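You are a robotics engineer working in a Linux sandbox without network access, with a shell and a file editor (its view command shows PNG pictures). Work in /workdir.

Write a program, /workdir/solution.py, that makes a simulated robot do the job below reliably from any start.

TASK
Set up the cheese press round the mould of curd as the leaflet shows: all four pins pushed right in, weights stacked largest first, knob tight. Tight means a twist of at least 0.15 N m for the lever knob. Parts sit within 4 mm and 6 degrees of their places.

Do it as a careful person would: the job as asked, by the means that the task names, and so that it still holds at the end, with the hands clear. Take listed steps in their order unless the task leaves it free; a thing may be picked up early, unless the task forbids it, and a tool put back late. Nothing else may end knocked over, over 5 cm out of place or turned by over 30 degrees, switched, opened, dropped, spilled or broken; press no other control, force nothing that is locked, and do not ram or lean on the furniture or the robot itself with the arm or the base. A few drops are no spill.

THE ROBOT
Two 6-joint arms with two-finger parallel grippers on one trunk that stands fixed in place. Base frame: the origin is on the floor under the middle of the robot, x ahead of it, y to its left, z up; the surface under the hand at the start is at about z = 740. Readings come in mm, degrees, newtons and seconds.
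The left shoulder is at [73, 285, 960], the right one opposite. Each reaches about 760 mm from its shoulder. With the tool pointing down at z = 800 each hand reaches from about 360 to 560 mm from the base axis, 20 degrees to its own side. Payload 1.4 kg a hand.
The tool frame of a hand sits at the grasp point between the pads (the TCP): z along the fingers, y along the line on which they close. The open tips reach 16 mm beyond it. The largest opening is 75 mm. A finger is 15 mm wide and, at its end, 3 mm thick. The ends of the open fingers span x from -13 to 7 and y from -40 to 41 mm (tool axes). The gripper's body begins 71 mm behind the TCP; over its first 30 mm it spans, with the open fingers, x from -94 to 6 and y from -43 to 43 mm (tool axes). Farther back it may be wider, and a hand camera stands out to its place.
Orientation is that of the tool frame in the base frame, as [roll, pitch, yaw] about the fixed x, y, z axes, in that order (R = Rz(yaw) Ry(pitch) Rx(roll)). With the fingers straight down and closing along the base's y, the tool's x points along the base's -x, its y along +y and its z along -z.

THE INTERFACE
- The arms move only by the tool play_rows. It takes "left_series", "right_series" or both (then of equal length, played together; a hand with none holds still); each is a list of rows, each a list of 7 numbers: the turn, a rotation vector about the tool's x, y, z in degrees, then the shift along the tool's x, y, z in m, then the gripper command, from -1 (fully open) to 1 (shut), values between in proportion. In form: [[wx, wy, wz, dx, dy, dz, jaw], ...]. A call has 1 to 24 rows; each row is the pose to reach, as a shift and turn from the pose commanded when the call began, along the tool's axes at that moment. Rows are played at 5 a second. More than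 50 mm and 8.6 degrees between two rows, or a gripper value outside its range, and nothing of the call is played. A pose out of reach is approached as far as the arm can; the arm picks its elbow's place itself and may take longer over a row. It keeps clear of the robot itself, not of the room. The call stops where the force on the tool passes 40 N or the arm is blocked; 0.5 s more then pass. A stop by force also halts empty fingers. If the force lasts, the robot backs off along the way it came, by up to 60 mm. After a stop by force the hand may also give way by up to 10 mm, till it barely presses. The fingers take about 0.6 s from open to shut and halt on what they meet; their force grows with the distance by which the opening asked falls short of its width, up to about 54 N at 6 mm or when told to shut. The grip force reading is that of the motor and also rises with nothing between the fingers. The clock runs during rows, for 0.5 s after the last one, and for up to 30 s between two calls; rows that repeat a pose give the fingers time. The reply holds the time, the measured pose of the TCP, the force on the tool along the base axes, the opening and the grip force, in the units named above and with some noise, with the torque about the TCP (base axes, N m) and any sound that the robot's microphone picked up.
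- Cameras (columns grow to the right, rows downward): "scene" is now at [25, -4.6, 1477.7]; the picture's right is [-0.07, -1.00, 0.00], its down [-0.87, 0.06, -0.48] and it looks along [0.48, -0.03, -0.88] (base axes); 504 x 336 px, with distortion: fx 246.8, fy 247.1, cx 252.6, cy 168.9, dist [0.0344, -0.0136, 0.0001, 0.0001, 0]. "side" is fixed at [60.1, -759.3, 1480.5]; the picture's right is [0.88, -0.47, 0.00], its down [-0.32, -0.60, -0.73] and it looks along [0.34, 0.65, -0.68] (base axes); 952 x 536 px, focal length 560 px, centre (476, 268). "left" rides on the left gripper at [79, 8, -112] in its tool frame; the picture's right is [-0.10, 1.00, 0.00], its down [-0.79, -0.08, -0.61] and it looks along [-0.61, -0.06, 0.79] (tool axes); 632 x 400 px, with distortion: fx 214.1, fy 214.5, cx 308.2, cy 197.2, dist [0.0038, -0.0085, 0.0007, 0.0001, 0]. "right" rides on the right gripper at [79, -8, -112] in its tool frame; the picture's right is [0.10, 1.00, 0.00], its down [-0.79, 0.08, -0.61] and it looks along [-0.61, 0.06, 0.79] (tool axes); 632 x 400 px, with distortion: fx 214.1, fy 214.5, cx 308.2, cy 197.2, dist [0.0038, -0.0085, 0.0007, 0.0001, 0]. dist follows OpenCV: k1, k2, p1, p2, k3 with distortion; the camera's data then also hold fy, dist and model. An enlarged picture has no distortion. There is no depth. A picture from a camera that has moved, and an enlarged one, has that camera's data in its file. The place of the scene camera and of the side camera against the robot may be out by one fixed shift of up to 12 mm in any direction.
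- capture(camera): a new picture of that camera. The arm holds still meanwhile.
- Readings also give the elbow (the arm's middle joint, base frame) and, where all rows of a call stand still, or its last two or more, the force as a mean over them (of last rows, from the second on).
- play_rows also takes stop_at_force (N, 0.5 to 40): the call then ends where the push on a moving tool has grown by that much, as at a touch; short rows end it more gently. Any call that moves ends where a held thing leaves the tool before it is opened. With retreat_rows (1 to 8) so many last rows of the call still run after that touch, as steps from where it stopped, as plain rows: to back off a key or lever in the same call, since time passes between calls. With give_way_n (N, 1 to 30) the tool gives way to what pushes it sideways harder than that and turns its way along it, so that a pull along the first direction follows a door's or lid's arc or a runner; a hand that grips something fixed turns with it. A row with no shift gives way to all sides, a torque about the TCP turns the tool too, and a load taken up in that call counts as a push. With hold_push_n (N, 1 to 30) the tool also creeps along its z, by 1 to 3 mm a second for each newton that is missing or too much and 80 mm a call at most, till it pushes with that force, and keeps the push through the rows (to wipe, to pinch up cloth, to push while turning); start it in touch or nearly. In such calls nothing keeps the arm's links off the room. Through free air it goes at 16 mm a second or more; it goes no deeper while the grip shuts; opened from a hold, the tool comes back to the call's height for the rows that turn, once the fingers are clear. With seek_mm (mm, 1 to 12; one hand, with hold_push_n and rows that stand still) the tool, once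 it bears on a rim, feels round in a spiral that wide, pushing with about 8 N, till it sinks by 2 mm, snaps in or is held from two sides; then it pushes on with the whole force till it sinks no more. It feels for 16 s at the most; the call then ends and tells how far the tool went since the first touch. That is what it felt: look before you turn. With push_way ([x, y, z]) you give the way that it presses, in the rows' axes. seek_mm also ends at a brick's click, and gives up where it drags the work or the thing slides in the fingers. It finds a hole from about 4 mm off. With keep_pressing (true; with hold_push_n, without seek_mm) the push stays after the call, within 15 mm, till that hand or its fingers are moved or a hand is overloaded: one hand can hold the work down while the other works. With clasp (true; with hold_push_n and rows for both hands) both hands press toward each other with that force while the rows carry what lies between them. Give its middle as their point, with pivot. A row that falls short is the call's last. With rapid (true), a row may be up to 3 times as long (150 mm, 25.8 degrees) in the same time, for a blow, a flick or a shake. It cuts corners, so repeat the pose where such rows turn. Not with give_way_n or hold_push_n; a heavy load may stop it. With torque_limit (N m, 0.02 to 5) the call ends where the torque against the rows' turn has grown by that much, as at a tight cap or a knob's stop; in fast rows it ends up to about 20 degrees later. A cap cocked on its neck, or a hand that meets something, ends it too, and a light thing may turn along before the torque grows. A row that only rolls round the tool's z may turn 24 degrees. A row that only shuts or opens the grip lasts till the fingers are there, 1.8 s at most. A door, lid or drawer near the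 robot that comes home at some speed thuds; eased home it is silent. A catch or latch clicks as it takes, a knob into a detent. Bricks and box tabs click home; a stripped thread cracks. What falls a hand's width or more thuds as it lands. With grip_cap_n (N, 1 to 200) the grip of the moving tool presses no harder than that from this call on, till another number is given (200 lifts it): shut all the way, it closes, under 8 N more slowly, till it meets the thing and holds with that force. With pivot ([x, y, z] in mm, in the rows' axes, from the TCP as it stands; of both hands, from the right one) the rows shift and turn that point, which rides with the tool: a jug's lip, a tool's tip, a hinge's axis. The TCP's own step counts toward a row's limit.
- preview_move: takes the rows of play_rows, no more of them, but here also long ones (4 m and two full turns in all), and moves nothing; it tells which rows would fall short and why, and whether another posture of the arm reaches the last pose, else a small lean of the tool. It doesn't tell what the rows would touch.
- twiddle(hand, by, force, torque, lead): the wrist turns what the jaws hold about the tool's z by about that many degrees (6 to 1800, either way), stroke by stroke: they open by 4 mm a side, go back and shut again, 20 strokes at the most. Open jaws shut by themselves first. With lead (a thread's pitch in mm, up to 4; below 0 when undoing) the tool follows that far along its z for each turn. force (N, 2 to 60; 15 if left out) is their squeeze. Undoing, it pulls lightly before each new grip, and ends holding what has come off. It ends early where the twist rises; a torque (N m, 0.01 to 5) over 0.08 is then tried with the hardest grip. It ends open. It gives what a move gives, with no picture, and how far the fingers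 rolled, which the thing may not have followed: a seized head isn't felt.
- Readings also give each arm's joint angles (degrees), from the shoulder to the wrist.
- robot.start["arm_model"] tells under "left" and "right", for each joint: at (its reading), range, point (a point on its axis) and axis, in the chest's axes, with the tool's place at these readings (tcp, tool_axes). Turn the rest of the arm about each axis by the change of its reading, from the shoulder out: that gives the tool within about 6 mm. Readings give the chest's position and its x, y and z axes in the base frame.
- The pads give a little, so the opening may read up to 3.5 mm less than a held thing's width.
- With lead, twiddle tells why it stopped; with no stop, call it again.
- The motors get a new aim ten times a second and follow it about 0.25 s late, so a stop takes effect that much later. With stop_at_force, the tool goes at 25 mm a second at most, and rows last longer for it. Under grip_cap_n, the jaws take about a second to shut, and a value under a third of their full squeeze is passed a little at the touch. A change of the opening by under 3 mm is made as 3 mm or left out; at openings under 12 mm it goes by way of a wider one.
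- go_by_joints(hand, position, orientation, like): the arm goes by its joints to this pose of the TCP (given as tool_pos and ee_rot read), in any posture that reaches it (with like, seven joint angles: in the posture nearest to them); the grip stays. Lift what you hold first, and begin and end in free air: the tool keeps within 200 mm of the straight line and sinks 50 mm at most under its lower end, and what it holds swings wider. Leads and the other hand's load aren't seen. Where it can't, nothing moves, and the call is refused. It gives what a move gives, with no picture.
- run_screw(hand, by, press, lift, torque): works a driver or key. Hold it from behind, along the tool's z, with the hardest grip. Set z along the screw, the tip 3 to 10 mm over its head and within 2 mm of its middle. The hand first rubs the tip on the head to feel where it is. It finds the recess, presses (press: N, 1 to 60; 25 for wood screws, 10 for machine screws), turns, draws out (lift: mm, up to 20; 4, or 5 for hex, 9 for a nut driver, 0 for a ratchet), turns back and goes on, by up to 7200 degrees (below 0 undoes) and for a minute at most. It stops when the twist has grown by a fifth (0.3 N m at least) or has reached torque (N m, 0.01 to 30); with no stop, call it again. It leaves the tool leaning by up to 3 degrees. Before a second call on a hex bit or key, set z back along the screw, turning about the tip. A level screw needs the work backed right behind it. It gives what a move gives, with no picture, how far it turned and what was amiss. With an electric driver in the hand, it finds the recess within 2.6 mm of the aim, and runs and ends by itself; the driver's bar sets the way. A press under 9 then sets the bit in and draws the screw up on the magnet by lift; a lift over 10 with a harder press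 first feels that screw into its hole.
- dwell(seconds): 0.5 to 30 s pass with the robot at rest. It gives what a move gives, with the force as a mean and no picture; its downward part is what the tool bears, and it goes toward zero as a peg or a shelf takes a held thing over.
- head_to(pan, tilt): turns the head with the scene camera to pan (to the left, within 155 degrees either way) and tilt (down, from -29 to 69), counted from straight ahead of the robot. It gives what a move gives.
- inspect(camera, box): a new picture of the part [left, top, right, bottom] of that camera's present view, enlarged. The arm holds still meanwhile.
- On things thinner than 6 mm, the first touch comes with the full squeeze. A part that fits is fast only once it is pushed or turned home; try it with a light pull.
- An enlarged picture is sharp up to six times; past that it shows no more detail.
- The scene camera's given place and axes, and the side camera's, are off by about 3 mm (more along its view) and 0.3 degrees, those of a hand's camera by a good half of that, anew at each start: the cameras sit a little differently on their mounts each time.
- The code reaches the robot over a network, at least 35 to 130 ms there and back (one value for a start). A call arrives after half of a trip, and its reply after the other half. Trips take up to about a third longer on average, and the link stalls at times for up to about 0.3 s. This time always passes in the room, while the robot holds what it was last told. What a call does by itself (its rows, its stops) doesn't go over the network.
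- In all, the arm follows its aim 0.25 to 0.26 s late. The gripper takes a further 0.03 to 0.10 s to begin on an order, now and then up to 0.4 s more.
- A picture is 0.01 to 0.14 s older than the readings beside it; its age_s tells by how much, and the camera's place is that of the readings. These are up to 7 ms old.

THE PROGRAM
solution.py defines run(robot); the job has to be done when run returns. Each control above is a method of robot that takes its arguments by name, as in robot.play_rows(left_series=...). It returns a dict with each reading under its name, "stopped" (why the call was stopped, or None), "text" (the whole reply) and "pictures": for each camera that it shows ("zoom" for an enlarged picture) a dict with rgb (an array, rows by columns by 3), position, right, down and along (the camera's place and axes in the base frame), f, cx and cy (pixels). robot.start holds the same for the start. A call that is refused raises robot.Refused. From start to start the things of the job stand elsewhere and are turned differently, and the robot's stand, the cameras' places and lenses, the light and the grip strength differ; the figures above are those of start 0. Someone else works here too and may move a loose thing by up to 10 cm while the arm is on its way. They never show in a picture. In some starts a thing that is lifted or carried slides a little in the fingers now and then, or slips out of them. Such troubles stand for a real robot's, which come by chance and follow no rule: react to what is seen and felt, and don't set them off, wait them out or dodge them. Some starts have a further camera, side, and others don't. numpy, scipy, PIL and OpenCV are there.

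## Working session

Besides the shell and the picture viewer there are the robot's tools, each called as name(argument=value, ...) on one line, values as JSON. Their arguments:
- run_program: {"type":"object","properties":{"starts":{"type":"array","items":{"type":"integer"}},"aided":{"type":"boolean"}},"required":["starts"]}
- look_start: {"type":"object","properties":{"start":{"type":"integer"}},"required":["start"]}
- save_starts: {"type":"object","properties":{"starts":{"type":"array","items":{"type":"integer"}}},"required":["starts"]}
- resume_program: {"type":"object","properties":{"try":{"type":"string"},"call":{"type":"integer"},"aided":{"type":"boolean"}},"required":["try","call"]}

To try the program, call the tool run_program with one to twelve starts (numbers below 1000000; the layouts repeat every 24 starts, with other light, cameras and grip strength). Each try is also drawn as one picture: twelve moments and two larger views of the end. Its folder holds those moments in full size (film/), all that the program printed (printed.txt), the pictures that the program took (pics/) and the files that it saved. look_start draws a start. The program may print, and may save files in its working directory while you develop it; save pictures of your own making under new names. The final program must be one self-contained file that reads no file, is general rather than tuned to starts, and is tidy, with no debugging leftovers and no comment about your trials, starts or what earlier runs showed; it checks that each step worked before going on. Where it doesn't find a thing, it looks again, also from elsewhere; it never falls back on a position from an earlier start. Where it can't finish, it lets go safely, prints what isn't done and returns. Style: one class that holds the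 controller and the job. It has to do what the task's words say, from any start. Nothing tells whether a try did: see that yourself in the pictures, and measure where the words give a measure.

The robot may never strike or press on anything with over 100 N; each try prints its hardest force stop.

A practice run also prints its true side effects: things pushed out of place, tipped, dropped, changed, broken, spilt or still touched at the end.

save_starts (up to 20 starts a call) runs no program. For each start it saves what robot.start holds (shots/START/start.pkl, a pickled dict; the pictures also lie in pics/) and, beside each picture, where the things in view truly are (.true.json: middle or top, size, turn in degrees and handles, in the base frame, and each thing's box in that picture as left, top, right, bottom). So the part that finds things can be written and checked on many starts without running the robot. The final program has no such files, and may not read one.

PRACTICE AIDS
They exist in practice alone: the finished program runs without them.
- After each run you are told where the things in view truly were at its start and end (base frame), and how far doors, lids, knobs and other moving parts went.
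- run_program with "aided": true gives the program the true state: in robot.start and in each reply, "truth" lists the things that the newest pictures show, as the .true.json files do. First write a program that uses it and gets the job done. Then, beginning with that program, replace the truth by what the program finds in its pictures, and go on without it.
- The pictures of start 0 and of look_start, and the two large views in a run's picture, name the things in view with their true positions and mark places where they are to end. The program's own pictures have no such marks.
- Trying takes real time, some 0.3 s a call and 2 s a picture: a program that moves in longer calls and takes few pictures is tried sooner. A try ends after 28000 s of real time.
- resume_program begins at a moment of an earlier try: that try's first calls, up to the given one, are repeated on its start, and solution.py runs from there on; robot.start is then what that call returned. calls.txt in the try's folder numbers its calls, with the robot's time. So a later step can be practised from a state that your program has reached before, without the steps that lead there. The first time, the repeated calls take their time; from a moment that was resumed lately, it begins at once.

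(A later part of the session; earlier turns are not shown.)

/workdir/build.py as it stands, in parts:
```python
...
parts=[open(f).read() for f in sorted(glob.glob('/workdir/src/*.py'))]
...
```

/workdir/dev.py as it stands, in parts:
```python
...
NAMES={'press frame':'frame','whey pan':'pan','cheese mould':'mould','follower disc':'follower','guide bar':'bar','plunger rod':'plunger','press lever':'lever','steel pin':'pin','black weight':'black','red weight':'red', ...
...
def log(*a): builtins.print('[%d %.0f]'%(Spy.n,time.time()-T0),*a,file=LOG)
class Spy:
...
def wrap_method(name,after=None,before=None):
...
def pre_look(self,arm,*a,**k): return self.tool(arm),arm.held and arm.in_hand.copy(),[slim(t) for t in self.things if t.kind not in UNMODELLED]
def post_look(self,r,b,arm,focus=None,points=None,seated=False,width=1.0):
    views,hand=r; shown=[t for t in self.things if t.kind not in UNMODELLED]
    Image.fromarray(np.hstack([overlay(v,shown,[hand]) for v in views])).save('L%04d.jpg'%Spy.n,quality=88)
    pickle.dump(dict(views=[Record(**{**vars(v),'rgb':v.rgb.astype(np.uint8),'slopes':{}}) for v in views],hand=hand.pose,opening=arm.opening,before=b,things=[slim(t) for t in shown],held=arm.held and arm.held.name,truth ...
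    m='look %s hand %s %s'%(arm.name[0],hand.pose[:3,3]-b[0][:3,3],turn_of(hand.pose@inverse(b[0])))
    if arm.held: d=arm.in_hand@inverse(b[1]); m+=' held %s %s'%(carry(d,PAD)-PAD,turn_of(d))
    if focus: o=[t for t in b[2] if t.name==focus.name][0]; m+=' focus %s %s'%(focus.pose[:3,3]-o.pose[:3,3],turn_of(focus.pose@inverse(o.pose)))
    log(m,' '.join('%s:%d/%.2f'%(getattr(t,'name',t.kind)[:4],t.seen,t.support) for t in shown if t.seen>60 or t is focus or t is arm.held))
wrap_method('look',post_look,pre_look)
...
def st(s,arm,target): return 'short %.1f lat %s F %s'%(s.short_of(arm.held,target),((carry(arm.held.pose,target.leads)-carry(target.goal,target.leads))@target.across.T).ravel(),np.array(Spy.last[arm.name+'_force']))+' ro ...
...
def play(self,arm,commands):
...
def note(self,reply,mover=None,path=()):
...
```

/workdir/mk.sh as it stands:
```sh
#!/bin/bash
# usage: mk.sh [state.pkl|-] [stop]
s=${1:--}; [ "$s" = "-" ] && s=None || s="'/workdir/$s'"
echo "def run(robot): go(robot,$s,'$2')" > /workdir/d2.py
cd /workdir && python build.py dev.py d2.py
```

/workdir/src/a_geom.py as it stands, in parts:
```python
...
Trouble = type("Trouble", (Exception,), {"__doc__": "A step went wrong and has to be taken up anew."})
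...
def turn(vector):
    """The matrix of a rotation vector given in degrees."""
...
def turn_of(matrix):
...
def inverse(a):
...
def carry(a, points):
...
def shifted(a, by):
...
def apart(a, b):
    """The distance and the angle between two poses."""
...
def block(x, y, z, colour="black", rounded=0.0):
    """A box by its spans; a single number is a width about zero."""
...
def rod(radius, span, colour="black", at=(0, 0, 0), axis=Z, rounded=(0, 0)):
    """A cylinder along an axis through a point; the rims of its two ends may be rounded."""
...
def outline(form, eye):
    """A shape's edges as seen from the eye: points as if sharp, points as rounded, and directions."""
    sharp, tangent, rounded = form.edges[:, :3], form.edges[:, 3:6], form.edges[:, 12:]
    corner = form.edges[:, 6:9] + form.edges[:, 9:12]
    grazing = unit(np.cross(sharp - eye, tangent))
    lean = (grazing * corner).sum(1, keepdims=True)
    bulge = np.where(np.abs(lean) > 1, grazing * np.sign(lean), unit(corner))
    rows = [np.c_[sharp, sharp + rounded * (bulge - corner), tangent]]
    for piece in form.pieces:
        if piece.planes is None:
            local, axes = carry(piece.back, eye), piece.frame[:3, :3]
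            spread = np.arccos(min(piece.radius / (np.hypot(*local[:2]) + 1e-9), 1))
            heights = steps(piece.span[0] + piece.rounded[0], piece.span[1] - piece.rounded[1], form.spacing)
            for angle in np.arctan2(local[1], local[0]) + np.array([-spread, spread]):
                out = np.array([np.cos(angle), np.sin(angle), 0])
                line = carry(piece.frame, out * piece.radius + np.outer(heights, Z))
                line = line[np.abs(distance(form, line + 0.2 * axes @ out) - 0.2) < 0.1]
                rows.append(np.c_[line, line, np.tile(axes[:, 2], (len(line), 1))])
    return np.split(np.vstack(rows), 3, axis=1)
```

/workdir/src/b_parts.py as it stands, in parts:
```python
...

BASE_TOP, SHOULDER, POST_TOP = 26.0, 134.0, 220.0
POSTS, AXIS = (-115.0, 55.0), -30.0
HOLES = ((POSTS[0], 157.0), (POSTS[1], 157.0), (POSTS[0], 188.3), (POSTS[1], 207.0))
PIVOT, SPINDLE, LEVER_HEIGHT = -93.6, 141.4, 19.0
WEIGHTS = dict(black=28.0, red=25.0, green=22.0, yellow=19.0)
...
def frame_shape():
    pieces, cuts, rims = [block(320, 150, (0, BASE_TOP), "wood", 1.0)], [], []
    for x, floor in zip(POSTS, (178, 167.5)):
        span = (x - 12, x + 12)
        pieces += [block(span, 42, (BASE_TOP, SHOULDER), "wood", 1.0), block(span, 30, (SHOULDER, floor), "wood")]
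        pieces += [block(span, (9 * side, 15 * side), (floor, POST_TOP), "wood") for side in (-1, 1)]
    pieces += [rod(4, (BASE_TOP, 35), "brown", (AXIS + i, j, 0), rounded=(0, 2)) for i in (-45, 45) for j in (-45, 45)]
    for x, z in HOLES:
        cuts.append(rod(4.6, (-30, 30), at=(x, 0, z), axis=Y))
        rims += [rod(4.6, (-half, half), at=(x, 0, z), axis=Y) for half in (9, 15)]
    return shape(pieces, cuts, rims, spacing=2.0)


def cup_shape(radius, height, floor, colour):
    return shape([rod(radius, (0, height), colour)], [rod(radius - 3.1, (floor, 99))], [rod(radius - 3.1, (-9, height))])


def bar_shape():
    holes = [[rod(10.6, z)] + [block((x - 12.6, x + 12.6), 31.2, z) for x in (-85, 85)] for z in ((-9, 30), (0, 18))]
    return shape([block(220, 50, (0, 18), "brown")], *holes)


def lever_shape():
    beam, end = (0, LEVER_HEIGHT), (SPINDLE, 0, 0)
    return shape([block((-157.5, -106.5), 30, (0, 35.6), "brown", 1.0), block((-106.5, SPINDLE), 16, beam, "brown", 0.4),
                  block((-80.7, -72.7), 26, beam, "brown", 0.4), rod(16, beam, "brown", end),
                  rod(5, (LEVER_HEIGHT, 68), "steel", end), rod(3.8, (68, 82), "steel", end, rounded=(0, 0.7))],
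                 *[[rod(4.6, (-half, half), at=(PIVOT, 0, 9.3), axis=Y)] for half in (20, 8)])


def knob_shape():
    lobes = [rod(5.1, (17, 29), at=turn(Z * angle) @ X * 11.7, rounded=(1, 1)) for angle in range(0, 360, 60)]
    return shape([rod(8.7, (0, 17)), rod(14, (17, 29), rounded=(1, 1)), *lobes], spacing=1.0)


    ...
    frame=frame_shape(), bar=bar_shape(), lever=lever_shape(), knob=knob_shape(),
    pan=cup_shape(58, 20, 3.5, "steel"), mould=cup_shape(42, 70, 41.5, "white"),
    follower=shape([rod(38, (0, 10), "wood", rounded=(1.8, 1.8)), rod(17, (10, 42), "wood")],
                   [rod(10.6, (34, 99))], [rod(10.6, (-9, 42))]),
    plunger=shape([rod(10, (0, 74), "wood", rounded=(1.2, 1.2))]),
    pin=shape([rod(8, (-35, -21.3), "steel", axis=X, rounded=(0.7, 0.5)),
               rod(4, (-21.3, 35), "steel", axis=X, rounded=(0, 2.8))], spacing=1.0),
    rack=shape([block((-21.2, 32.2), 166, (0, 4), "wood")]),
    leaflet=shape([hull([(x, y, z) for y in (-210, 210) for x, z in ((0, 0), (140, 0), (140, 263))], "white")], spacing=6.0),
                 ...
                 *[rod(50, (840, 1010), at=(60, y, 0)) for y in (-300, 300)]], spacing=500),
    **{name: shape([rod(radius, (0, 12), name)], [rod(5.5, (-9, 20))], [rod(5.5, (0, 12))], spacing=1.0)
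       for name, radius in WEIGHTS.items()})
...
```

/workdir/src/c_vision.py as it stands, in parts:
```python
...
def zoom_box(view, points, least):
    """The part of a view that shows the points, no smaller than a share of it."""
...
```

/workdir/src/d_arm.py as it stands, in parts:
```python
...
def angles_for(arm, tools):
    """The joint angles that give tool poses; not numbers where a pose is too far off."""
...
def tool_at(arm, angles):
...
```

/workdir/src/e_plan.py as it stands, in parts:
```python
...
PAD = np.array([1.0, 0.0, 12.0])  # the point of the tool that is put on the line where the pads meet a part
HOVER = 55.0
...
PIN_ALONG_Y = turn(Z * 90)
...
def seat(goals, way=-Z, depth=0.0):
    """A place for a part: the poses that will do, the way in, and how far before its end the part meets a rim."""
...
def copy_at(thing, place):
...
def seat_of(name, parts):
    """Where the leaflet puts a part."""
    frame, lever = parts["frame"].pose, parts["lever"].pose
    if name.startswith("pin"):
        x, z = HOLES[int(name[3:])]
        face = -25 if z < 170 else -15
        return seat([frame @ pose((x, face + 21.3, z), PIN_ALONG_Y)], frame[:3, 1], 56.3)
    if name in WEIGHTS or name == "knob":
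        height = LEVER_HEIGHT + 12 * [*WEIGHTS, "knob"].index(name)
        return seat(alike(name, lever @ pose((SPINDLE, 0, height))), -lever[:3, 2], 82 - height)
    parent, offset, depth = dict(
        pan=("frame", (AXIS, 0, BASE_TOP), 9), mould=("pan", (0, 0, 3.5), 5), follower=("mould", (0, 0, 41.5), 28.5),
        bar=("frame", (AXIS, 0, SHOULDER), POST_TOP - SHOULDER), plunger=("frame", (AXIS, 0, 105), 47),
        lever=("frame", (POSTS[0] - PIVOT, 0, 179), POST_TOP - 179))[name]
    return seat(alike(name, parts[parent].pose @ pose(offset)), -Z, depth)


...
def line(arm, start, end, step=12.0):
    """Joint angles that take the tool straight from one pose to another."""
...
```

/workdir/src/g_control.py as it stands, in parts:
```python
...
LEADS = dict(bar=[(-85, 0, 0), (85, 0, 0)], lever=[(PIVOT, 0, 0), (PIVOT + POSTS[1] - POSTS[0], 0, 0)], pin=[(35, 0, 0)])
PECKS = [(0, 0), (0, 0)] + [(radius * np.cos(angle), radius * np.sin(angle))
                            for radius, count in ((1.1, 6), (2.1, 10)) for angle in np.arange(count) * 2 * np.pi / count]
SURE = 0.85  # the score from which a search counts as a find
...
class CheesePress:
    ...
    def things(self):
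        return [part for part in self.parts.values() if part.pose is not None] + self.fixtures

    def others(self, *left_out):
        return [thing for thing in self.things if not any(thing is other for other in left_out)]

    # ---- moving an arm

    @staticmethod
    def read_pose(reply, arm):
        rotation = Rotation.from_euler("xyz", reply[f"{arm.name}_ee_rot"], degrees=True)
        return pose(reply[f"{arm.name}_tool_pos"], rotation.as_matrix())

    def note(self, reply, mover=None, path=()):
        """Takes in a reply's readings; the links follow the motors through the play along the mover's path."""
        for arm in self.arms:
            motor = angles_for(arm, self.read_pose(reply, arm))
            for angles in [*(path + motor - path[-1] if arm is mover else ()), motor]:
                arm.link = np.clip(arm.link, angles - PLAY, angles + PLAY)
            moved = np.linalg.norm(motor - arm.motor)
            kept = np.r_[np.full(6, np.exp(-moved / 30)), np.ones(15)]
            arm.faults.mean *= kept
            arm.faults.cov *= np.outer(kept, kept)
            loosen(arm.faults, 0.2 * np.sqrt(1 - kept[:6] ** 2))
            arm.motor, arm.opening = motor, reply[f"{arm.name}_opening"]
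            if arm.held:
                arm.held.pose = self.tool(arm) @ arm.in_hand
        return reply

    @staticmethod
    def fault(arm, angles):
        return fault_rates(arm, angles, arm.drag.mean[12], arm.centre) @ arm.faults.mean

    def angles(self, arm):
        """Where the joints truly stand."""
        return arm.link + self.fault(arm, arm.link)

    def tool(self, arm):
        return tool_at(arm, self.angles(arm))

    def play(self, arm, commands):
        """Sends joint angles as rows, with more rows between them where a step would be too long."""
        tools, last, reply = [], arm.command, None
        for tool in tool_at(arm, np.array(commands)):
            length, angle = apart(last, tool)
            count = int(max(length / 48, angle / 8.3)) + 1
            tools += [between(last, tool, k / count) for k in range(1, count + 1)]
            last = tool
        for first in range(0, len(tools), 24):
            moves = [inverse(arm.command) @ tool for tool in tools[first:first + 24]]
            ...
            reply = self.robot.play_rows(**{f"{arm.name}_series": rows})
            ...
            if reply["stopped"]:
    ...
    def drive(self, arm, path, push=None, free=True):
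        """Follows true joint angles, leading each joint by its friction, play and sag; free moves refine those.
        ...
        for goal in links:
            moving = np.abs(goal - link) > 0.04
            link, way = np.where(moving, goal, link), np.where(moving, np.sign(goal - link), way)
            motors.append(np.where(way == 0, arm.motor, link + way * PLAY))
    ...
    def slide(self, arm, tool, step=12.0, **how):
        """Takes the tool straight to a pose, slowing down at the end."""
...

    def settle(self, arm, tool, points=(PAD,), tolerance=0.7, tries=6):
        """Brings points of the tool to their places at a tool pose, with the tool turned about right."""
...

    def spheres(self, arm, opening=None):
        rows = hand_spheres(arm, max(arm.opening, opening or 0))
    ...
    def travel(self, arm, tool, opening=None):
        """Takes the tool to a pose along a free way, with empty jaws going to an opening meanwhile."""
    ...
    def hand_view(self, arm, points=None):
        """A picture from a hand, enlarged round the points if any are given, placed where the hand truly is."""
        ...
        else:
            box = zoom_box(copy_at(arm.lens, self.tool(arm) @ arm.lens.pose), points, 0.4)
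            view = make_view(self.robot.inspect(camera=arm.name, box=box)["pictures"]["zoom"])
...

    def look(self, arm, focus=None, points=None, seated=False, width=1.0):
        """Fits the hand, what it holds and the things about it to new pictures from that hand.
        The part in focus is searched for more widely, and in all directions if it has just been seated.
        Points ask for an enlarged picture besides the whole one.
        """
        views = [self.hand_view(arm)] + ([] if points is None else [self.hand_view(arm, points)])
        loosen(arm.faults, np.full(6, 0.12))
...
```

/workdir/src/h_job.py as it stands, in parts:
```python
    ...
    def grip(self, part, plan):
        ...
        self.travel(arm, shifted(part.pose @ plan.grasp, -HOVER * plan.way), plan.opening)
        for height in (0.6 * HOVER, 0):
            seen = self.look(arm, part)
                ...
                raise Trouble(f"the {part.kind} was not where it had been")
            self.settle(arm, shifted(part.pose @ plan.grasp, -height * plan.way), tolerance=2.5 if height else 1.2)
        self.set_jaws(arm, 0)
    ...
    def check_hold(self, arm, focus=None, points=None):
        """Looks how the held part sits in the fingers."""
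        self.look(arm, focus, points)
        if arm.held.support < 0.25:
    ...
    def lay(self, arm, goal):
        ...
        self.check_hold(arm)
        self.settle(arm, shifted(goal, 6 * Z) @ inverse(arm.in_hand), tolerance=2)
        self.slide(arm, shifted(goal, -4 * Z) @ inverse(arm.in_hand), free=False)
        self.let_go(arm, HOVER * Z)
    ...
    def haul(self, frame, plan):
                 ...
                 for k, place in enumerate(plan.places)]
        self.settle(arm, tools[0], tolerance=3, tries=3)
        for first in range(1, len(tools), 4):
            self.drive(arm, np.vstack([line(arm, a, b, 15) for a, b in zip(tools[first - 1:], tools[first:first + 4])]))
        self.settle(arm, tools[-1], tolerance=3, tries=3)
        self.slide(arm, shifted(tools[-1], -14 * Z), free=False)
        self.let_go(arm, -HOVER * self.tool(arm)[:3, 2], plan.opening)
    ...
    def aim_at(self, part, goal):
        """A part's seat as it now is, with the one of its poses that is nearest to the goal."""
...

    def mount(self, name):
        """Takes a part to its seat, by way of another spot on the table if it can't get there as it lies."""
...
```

View /workdir/v/a.png

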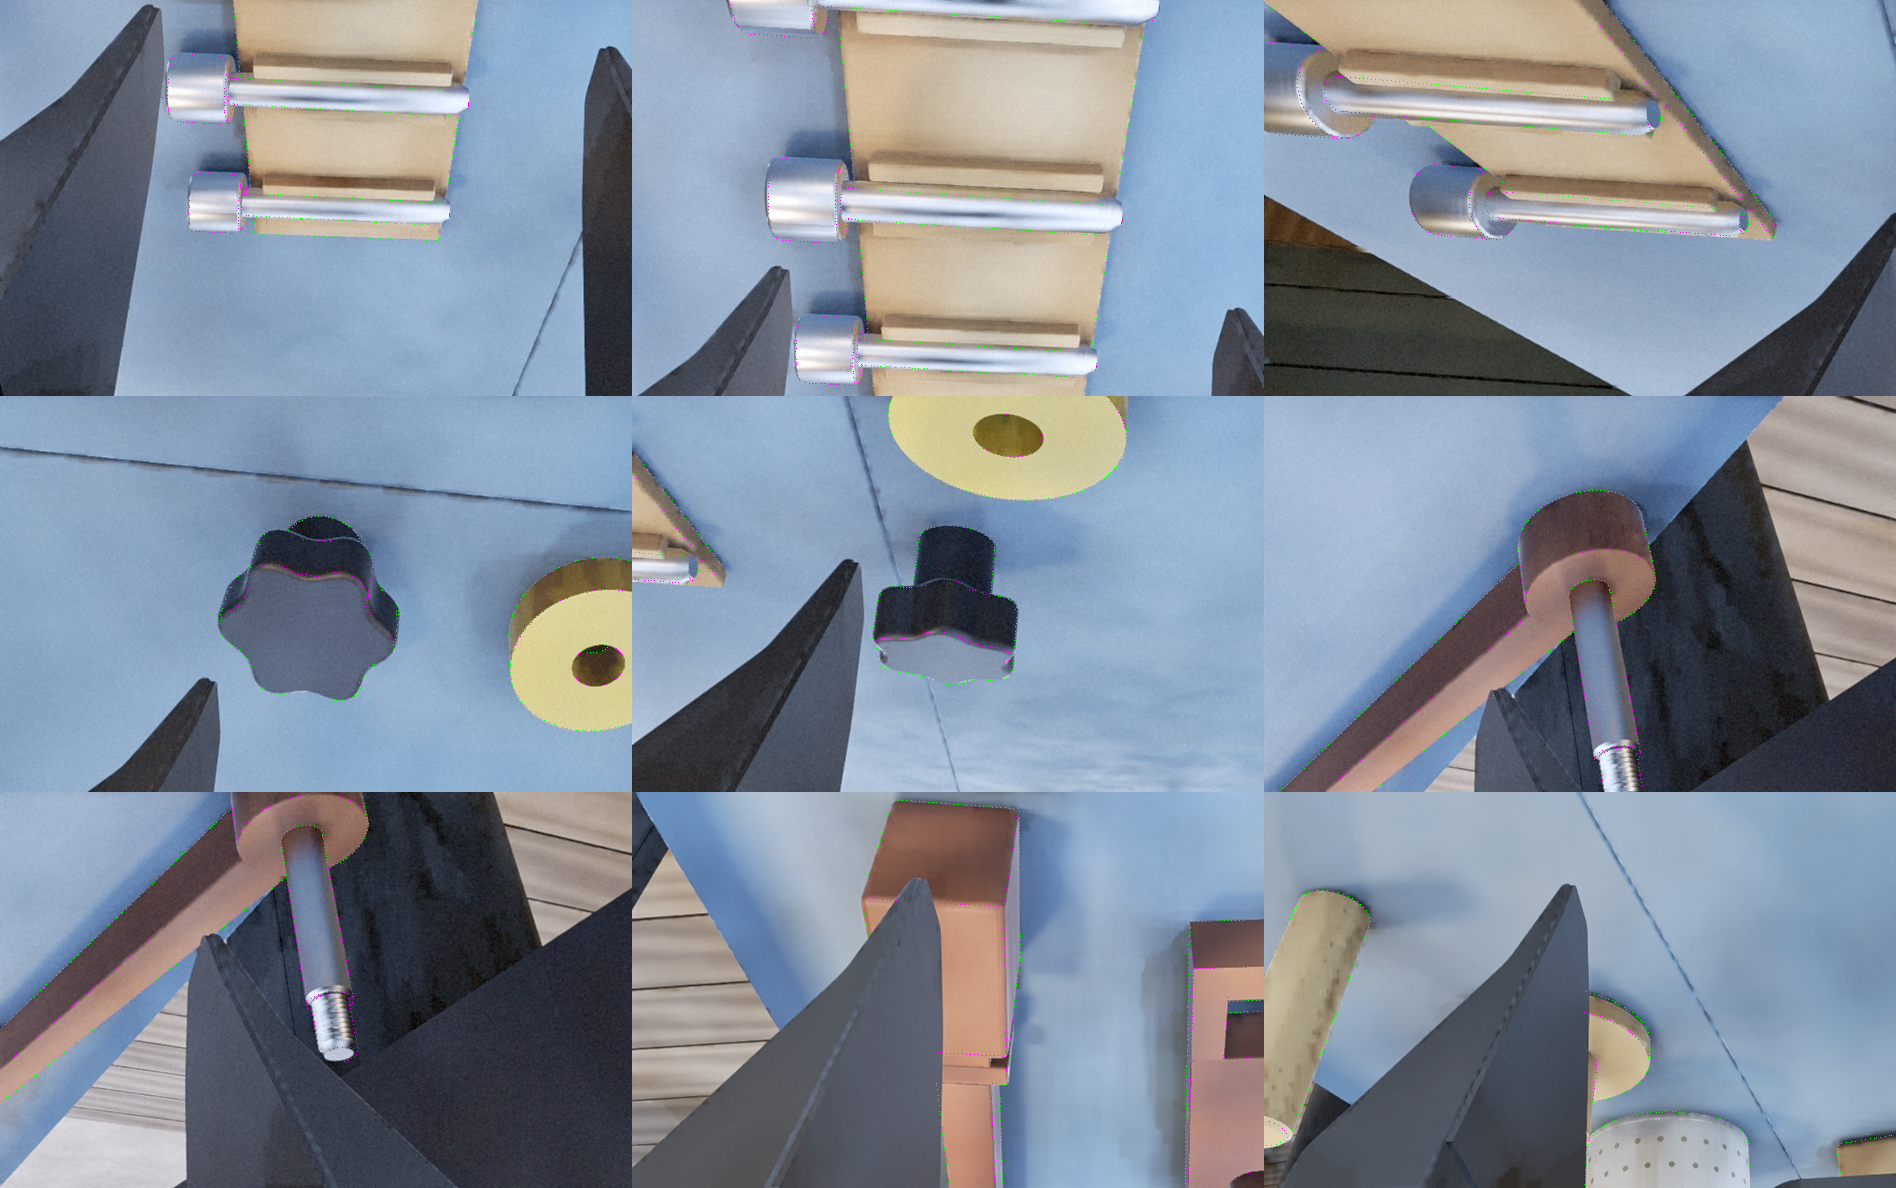

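```bash
cd /workdir && python - <<'E'
import re
def sub(f,a,b,n=1):
    s=open('src/'+f).read(); assert s.count(a)>=1,(f,a); open('src/'+f,'w').write(s.replace(a,b) if n==0 else s.replace(a,b,n))
B='b_parts.py'
sub(B,'= 26.0, 134.0, 220.0','= 30.0, 134.0, 220.0')
sub(B,'((POSTS[0], 157.0), (POSTS[1], 157.0), (POSTS[0], 188.3), (POSTS[1], 207.0))','((POSTS[0], 158.0), (POSTS[1], 158.0), (POSTS[0], 188.5), (POSTS[1], 206.8))')
sub(B,'-93.6, 141.4, 19.0','-93.8, 141.2, 20.0')
sub(B,'(0, BASE_TOP), "wood", 1.0)','(0, BASE_TOP), "wood", 3.0)')
sub(B,'block(span, 42, (BASE_TOP, SHOULDER), "wood", 1.0), block(span, 30, (SHOULDER, floor), "wood")','block(span, 44, (BASE_TOP, SHOULDER), "wood", 1.2), block(span, 30, (SHOULDER, floor), "wood", 0.3)')
sub(B,'(floor, POST_TOP), "wood")','(floor, POST_TOP), "wood", 0.3)')
sub(B,'pieces += [rod(4, (BASE_TOP, 35), "brown", (AXIS + i, j, 0), rounded=(0, 2)) for i in (-45, 45) for j in (-45, 45)]','pieces += [rod(4, (BASE_TOP, 36.4), "brown", (AXIS + i, j, 0), rounded=(0, 1.9))\n               for i, j in itertools.product((-44.7, 44.7), repeat=2)]')
sub(B,'rod(4.6, (-30, 30)','rod(4.7, (-30, 30)'); sub(B,'rod(4.6, (-half, half), at=(x','rod(4.7, (-half, half), at=(x')
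sub(B,'radius - 3.1','radius - 3.2',0)
sub(B,'"brown")], *holes)','"brown", 0.3)], *holes)')
sub(B,'block((-157.5, -106.5), 30, (0, 35.6), "brown", 1.0), block((-106.5, SPINDLE), 16, beam, "brown", 0.4)','block((-157.5, -106.8), 30, (0, 36), "brown", 1.5), block((-106.8, SPINDLE), 16, beam, "brown", 1.0)')
sub(B,'block((-80.7, -72.7), 26, beam, "brown", 0.4)','block((-81.2, -73.2), 26, beam, "brown", 1.0)')
sub(B,'rod(5, (LEVER_HEIGHT, 68), "steel", end), rod(3.8, (68, 82)','rod(5, (LEVER_HEIGHT, 68), "steel", end), rod(4, (68, 82)')
sub(B,'(PIVOT, 0, 9.3)','(PIVOT, 0, 10)')
sub(B,'cup_shape(58, 20, 3.5, "steel"), mould=cup_shape(42, 70, 41.5, "white")','cup_shape(58, 20, 4, "steel"), mould=cup_shape(42, 70, 40, "white")')
sub(B,'rounded=(1.8, 1.8)','rounded=(1.4, 1.4)'); sub(B,'(34, 99)','(32, 99)')
sub(B,'rounded=(1.2, 1.2)','rounded=(1.7, 1.7)')
sub(B,'-21.3','-21.5',0); sub(B,'rounded=(0.7, 0.5)','rounded=(0.9, 0.9)'); sub(B,'rounded=(0, 2.8)','rounded=(0, 1.9)')
sub(B,'(-21.2, 32.2), 166','(-20, 34), 165',0)
sub(B,'rod(5.5,','rod(5.6,',0)
sub(B,'rod(5.1, (17, 29), at=turn(Z * angle) @ X * 11.7','rod(5.05, (17, 29), at=turn(Z * angle) @ X * 11.65'); sub(B,'rod(14, (17','rod(13.8, (17')
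A='a_geom.py'
sub(A,'''    rows = [np.c_[sharp, sharp + rounded * (bulge - corner), tangent]]''','''    rows = [np.c_[sharp, sharp + rounded * (bulge - corner), tangent][((np.abs(lean) > 1) | (rounded < 2))[:, 0]]]''')
P='e_plan.py'
sub(P,'face + 21.3, z), PIN_ALONG_Y)], frame[:3, 1], 56.3)','face + 21.5, z), PIN_ALONG_Y)], frame[:3, 1], 71.5 + face)')
sub(P,'BASE_TOP), 9), mould=("pan", (0, 0, 3.5), 5), follower=("mould", (0, 0, 41.5), 28.5)','BASE_TOP), 6.4), mould=("pan", (0, 0, 4), 5), follower=("mould", (0, 0, 40), 30)')
sub(P,'(AXIS, 0, 105), 47)','(AXIS, 0, 106), 46)')
G='g_control.py'
s=open('src/'+G).read()
i=s.index('    def settle('); j=s.index('    def spheres(')
s=s[:i]+'''    def run_up(self, arm, tool, way):
        """Comes to a pose along a way from a little farther back, so that friction holds each joint from a known side."""
        goal = angles_for(arm, tool)
        run = goal - angles_for(arm, shifted(tool, -14 * way))
        run = np.where(run < -0.1, -1, 1) * np.maximum(np.abs(run), LEAST_RUN)
        back = line(arm, self.tool(arm), tool_at(arm, goal - run))
        self.drive(arm, np.vstack([back, goal - np.outer((1, 0.88, 0.65, 0.42, 0.22, 0.08, 0), run)]))

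    def approach(self, arm, tool, way, tolerance, points=(PAD,), tries=3):
        """Repeats the run-up till points of the tool come to their places; a miss along the way counts less."""
        for _ in range(tries):
            self.run_up(arm, tool, way)
            misses = carry(tool, points) - carry(self.tool(arm), points)
            if np.linalg.norm(misses - 0.7 * np.outer(misses @ way, way), axis=1).max() < tolerance:
                break

    def plunge(self, arm, shift):
        """Goes on slowly from a run-up, with every joint led as it is."""
        tool = self.tool(arm)
        path = line(arm, tool, shifted(tool, shift), 1.6) - self.angles(arm)
        self.note(self.play(arm, angles_for(arm, arm.command) + np.vstack([path, path[-1]])))

'''+s[j:]
s=s.replace('''            moving = np.abs(goal - link) > 0.04
''','''            moving = (np.abs(goal - link) > 0.04) | ((goal - link) * way > 0)
''')
s=s.replace('''box = zoom_box(copy_at(arm.lens, self.tool(arm) @ arm.lens.pose), points, 0.4)''','''box = zoom_box(copy_at(arm.lens, self.tool(arm) @ arm.lens.pose), points, 0.25)''')
s=s.replace('focus=None, points=None, seated','focus=None, spots=(), seated').replace('''        Points ask for an enlarged picture besides the whole one.''','''        Each spot, a set of points, asks for an enlarged picture besides the whole one.''')
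s=s.replace('''[self.hand_view(arm)] + ([] if points is None else [self.hand_view(arm, points)])''','''[self.hand_view(arm)] + [self.hand_view(arm, points) for points in spots]''')
s=s.replace('''PECKS = [(0, 0), (0, 0)] + [(radius * np.cos(angle), radius * np.sin(angle))
                            for radius, count in ((1.1, 6), (2.1, 10)) for angle in np.arange(count) * 2 * np.pi / count]''','''PECKS = np.array([0.55 * np.sqrt(k) * np.array([np.cos(2.4 * k), np.sin(2.4 * k)]) for k in range(24)])
GATE = 3.0  # how far before the rim of its seat a part is lined up
LEAST_RUN = np.array([0.5, 0.8, 0.8, 1, 1, 1])''')
open('src/'+G,'w').write(s)
H='h_job.py'
s=open('src/'+H).read()
s=s.replace('''            self.settle(arm, shifted(part.pose @ plan.grasp, -height * plan.way), tolerance=2.5 if height else 1.2)''','''            self.approach(arm, shifted(part.pose @ plan.grasp, -height * plan.way), plan.way, 5 if height else 1.5)''')
s=s.replace('for height in (0.6 * HOVER, 0)','for height in (0.45 * HOVER, 0)')
s=s.replace('focus=None, points=None','focus=None, spots=()').replace('self.look(arm, focus, points)','self.look(arm, focus, spots)')
s=s.replace('''self.settle(arm, shifted(goal, 6 * Z) @ inverse(arm.in_hand), tolerance=2)
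        self.slide(arm, shifted(goal, -4 * Z) @ inverse(arm.in_hand), free=False)''','''self.approach(arm, shifted(goal, 4 * Z) @ inverse(arm.in_hand), -Z, 3)
        self.plunge(arm, -8 * Z)''')
s=s.replace('self.settle(arm, tools[0], tolerance=3, tries=3)','self.slide(arm, tools[0])').replace('        self.settle(arm, tools[-1], tolerance=3, tries=3)\n','')
i=s.index('    @staticmethod\n    def short_of'); j=s.index('    def mount(')
s=s[:i]+'''    @staticmethod
    def short_of(part, target):
        """How far a part still has to go into its seat."""
        return ((carry(target.goal, target.leads) - carry(part.pose, target.leads)) @ target.way).max()

    @staticmethod
    def tool_for(arm, target, short, aside=(0, 0)):
        return shifted(target.goal, aside @ target.across - short * target.way) @ inverse(arm.in_hand)

    def feed(self, arm, target, aside):
        """Takes the held part on into its seat till it goes no farther; gives how far it is short then."""
        short, last = self.short_of(arm.held, target), np.inf
        while short > 0 and last - short > 2.5:
            self.slide(arm, self.tool_for(arm, target, max(short - 20, -3), aside), 5, free=False)
            short, last = self.short_of(arm.held, target), short
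        return short

    def insert(self, arm, goal):
        """Takes the held part to its seat and into it, trying round about where it meets the rim."""
        part = arm.held
        target = self.aim_at(part, goal)
        self.travel(arm, self.tool_for(arm, target, target.depth + 25))
        self.check_hold(arm, self.parts["frame"])
        for count, aside in enumerate(PECKS):
            if count % 4 == 0:
                target = self.aim_at(part, goal)
                self.run_up(arm, self.tool_for(arm, target, target.depth + GATE + 2), target.way)
                reach = 0.75 * min(part.form.radius, 40) * np.vstack([np.eye(3), -np.eye(3)])
                self.check_hold(arm, spots=[lead + reach for lead in carry(part.pose, target.leads)])
                target = self.aim_at(part, goal)
            self.approach(arm, self.tool_for(arm, target, target.depth + GATE, aside), target.way, 0.5,
                          carry(arm.in_hand, target.leads))
            self.plunge(arm, target.way * (self.short_of(part, target) - max(target.depth - 7, -2)))
            if self.short_of(part, target) < max(target.depth - 4, 1.5) and self.feed(arm, target, aside) < 2.5:
                return target
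            self.slide(arm, self.tool_for(arm, target, target.depth + GATE, aside), 6, free=False)
        raise Trouble(f"the {part.kind} does not go in")

'''+s[j:]
open('src/'+H,'w').write(s)
s=open('dev.py').read()
s=re.sub(r"wrap_method\('settle'.*\n","wrap_method('run_up',lambda s,r,b,arm,tool,way:log('  run_up',carry(tool,PAD)-carry(s.tool(arm),PAD),turn_of(tool@inverse(s.tool(arm))),'m %.2f'%arm.drag.mean[12]))\n",s)
s=re.sub(r"wrap_method\('advance'.*\n","wrap_method('feed',lambda s,r,b,arm,target,aside:log(' fed',st(s,arm,target)))\n",s)
s=re.sub(r"wrap_method\('wiggle'.*\n","""def tg(s,arm): return s.aim_at(arm.held,arm.held.pose)
def near(s,arm): return arm.held and arm.held.kind!='frame' and apart(tg(s,arm).goal,arm.held.pose)[0]<100
wrap_method('plunge',lambda s,r,b,arm,*a:near(s,arm) and log('   plunged depth',tg(s,arm).depth,st(s,arm,tg(s,arm))),lambda s,arm,*a:near(s,arm) and log('   gate',st(s,arm,tg(s,arm))))
""",s)
s=s.replace('focus=None,points=None,seated','focus=None,spots=(),seated')
s=s.replace("    log(m,' '.join(","    if seated and Spy.truth: m+=' TRUE %s'%[(t['centre'],t['tilt']) for t in Spy.truth if NAMES[t['name']] in('frame',focus.kind)]\n    log(m,' '.join(")
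open('dev.py','w').write(s)
E
./mk.sh runs/014_start0/S0008_pan.pkl pin0
```

```text
1721 lines
```

resume_program(try="014_start0", call=8, aided=true)

```text
start 0: the program ran to its end; ended at 454 s after 216 calls; force stops 0; side effects: cheese guide is still touched; picture: runs/022_start0/film.png
truly, at the start (base frame, mm): press frame middle [471.0, -17.0, 850.0], turned -89.0 degrees; whey pan middle [515.0, 291.0, 750.0], turned -121.0 degrees; cheese mould middle [308.0, 165.0, 775.0], turned 63.0 degrees; follower disc middle [348.0, 341.0, 761.0], turned 83.0 degrees; guide bar middle [337.0, -82.0, 749.0], turned -93.0 degrees; plunger rod middle [274.0, 372.0, 777.0], turned -44.0 degrees; press lever middle [236.0, -82.0, 781.0], turned -100.0 degrees; steel pin middle [281.0, -327.0, 749.0], turned -88.0 degrees; steel pin middle [283.0, -369.0, 749.0], turned -88.0 degrees; steel pin middle [285.0, -410.0, 749.0], turned -88.0 degrees; steel pin middle [286.0, -452.0, 749.0], turned -88.0 degrees; black weight middle [399.0, -308.0, 746.0], turned -76.0 degrees; red weight middle [552.0, -390.0, 746.0], turned -73.0 degrees; green weight middle [561.0, -304.0, 746.0], turned -122.0 degrees; yellow weight middle [394.0, -385.0, 746.0], turned -98.0 degrees; lever knob middle [381.0, -446.0, 754.0], turned -92.0 degrees
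truly, at the end (base frame, mm): press frame middle [471.0, -17.0, 850.0], turned -89.0 degrees; whey pan middle [470.0, 13.0, 780.0], turned -151.0 degrees; cheese mould middle [470.0, 13.0, 809.0], turned 48.0 degrees; follower disc middle [470.0, 13.0, 835.0], turned 144.0 degrees; guide bar middle [475.0, 13.0, 973.0], turned -90.0 degrees; plunger rod middle [274.0, 372.0, 777.0], turned -44.0 degrees; press lever middle [236.0, -82.0, 781.0], turned -100.0 degrees; steel pin middle [281.0, -327.0, 749.0], turned -88.0 degrees; steel pin middle [283.0, -369.0, 749.0], turned -88.0 degrees; steel pin middle [285.0, -410.0, 749.0], turned -88.0 degrees; steel pin middle [286.0, -452.0, 749.0], turned -88.0 degrees; black weight middle [399.0, -308.0, 746.0], turned -76.0 degrees; red weight middle [552.0, -390.0, 746.0], turned -73.0 degrees; green weight middle [561.0, -304.0, 746.0], turned -122.0 degrees; yellow weight middle [394.0, -385.0, 746.0], turned -98.0 degrees; lever knob middle [381.0, -446.0, 754.0], turned -92.0 degrees
```

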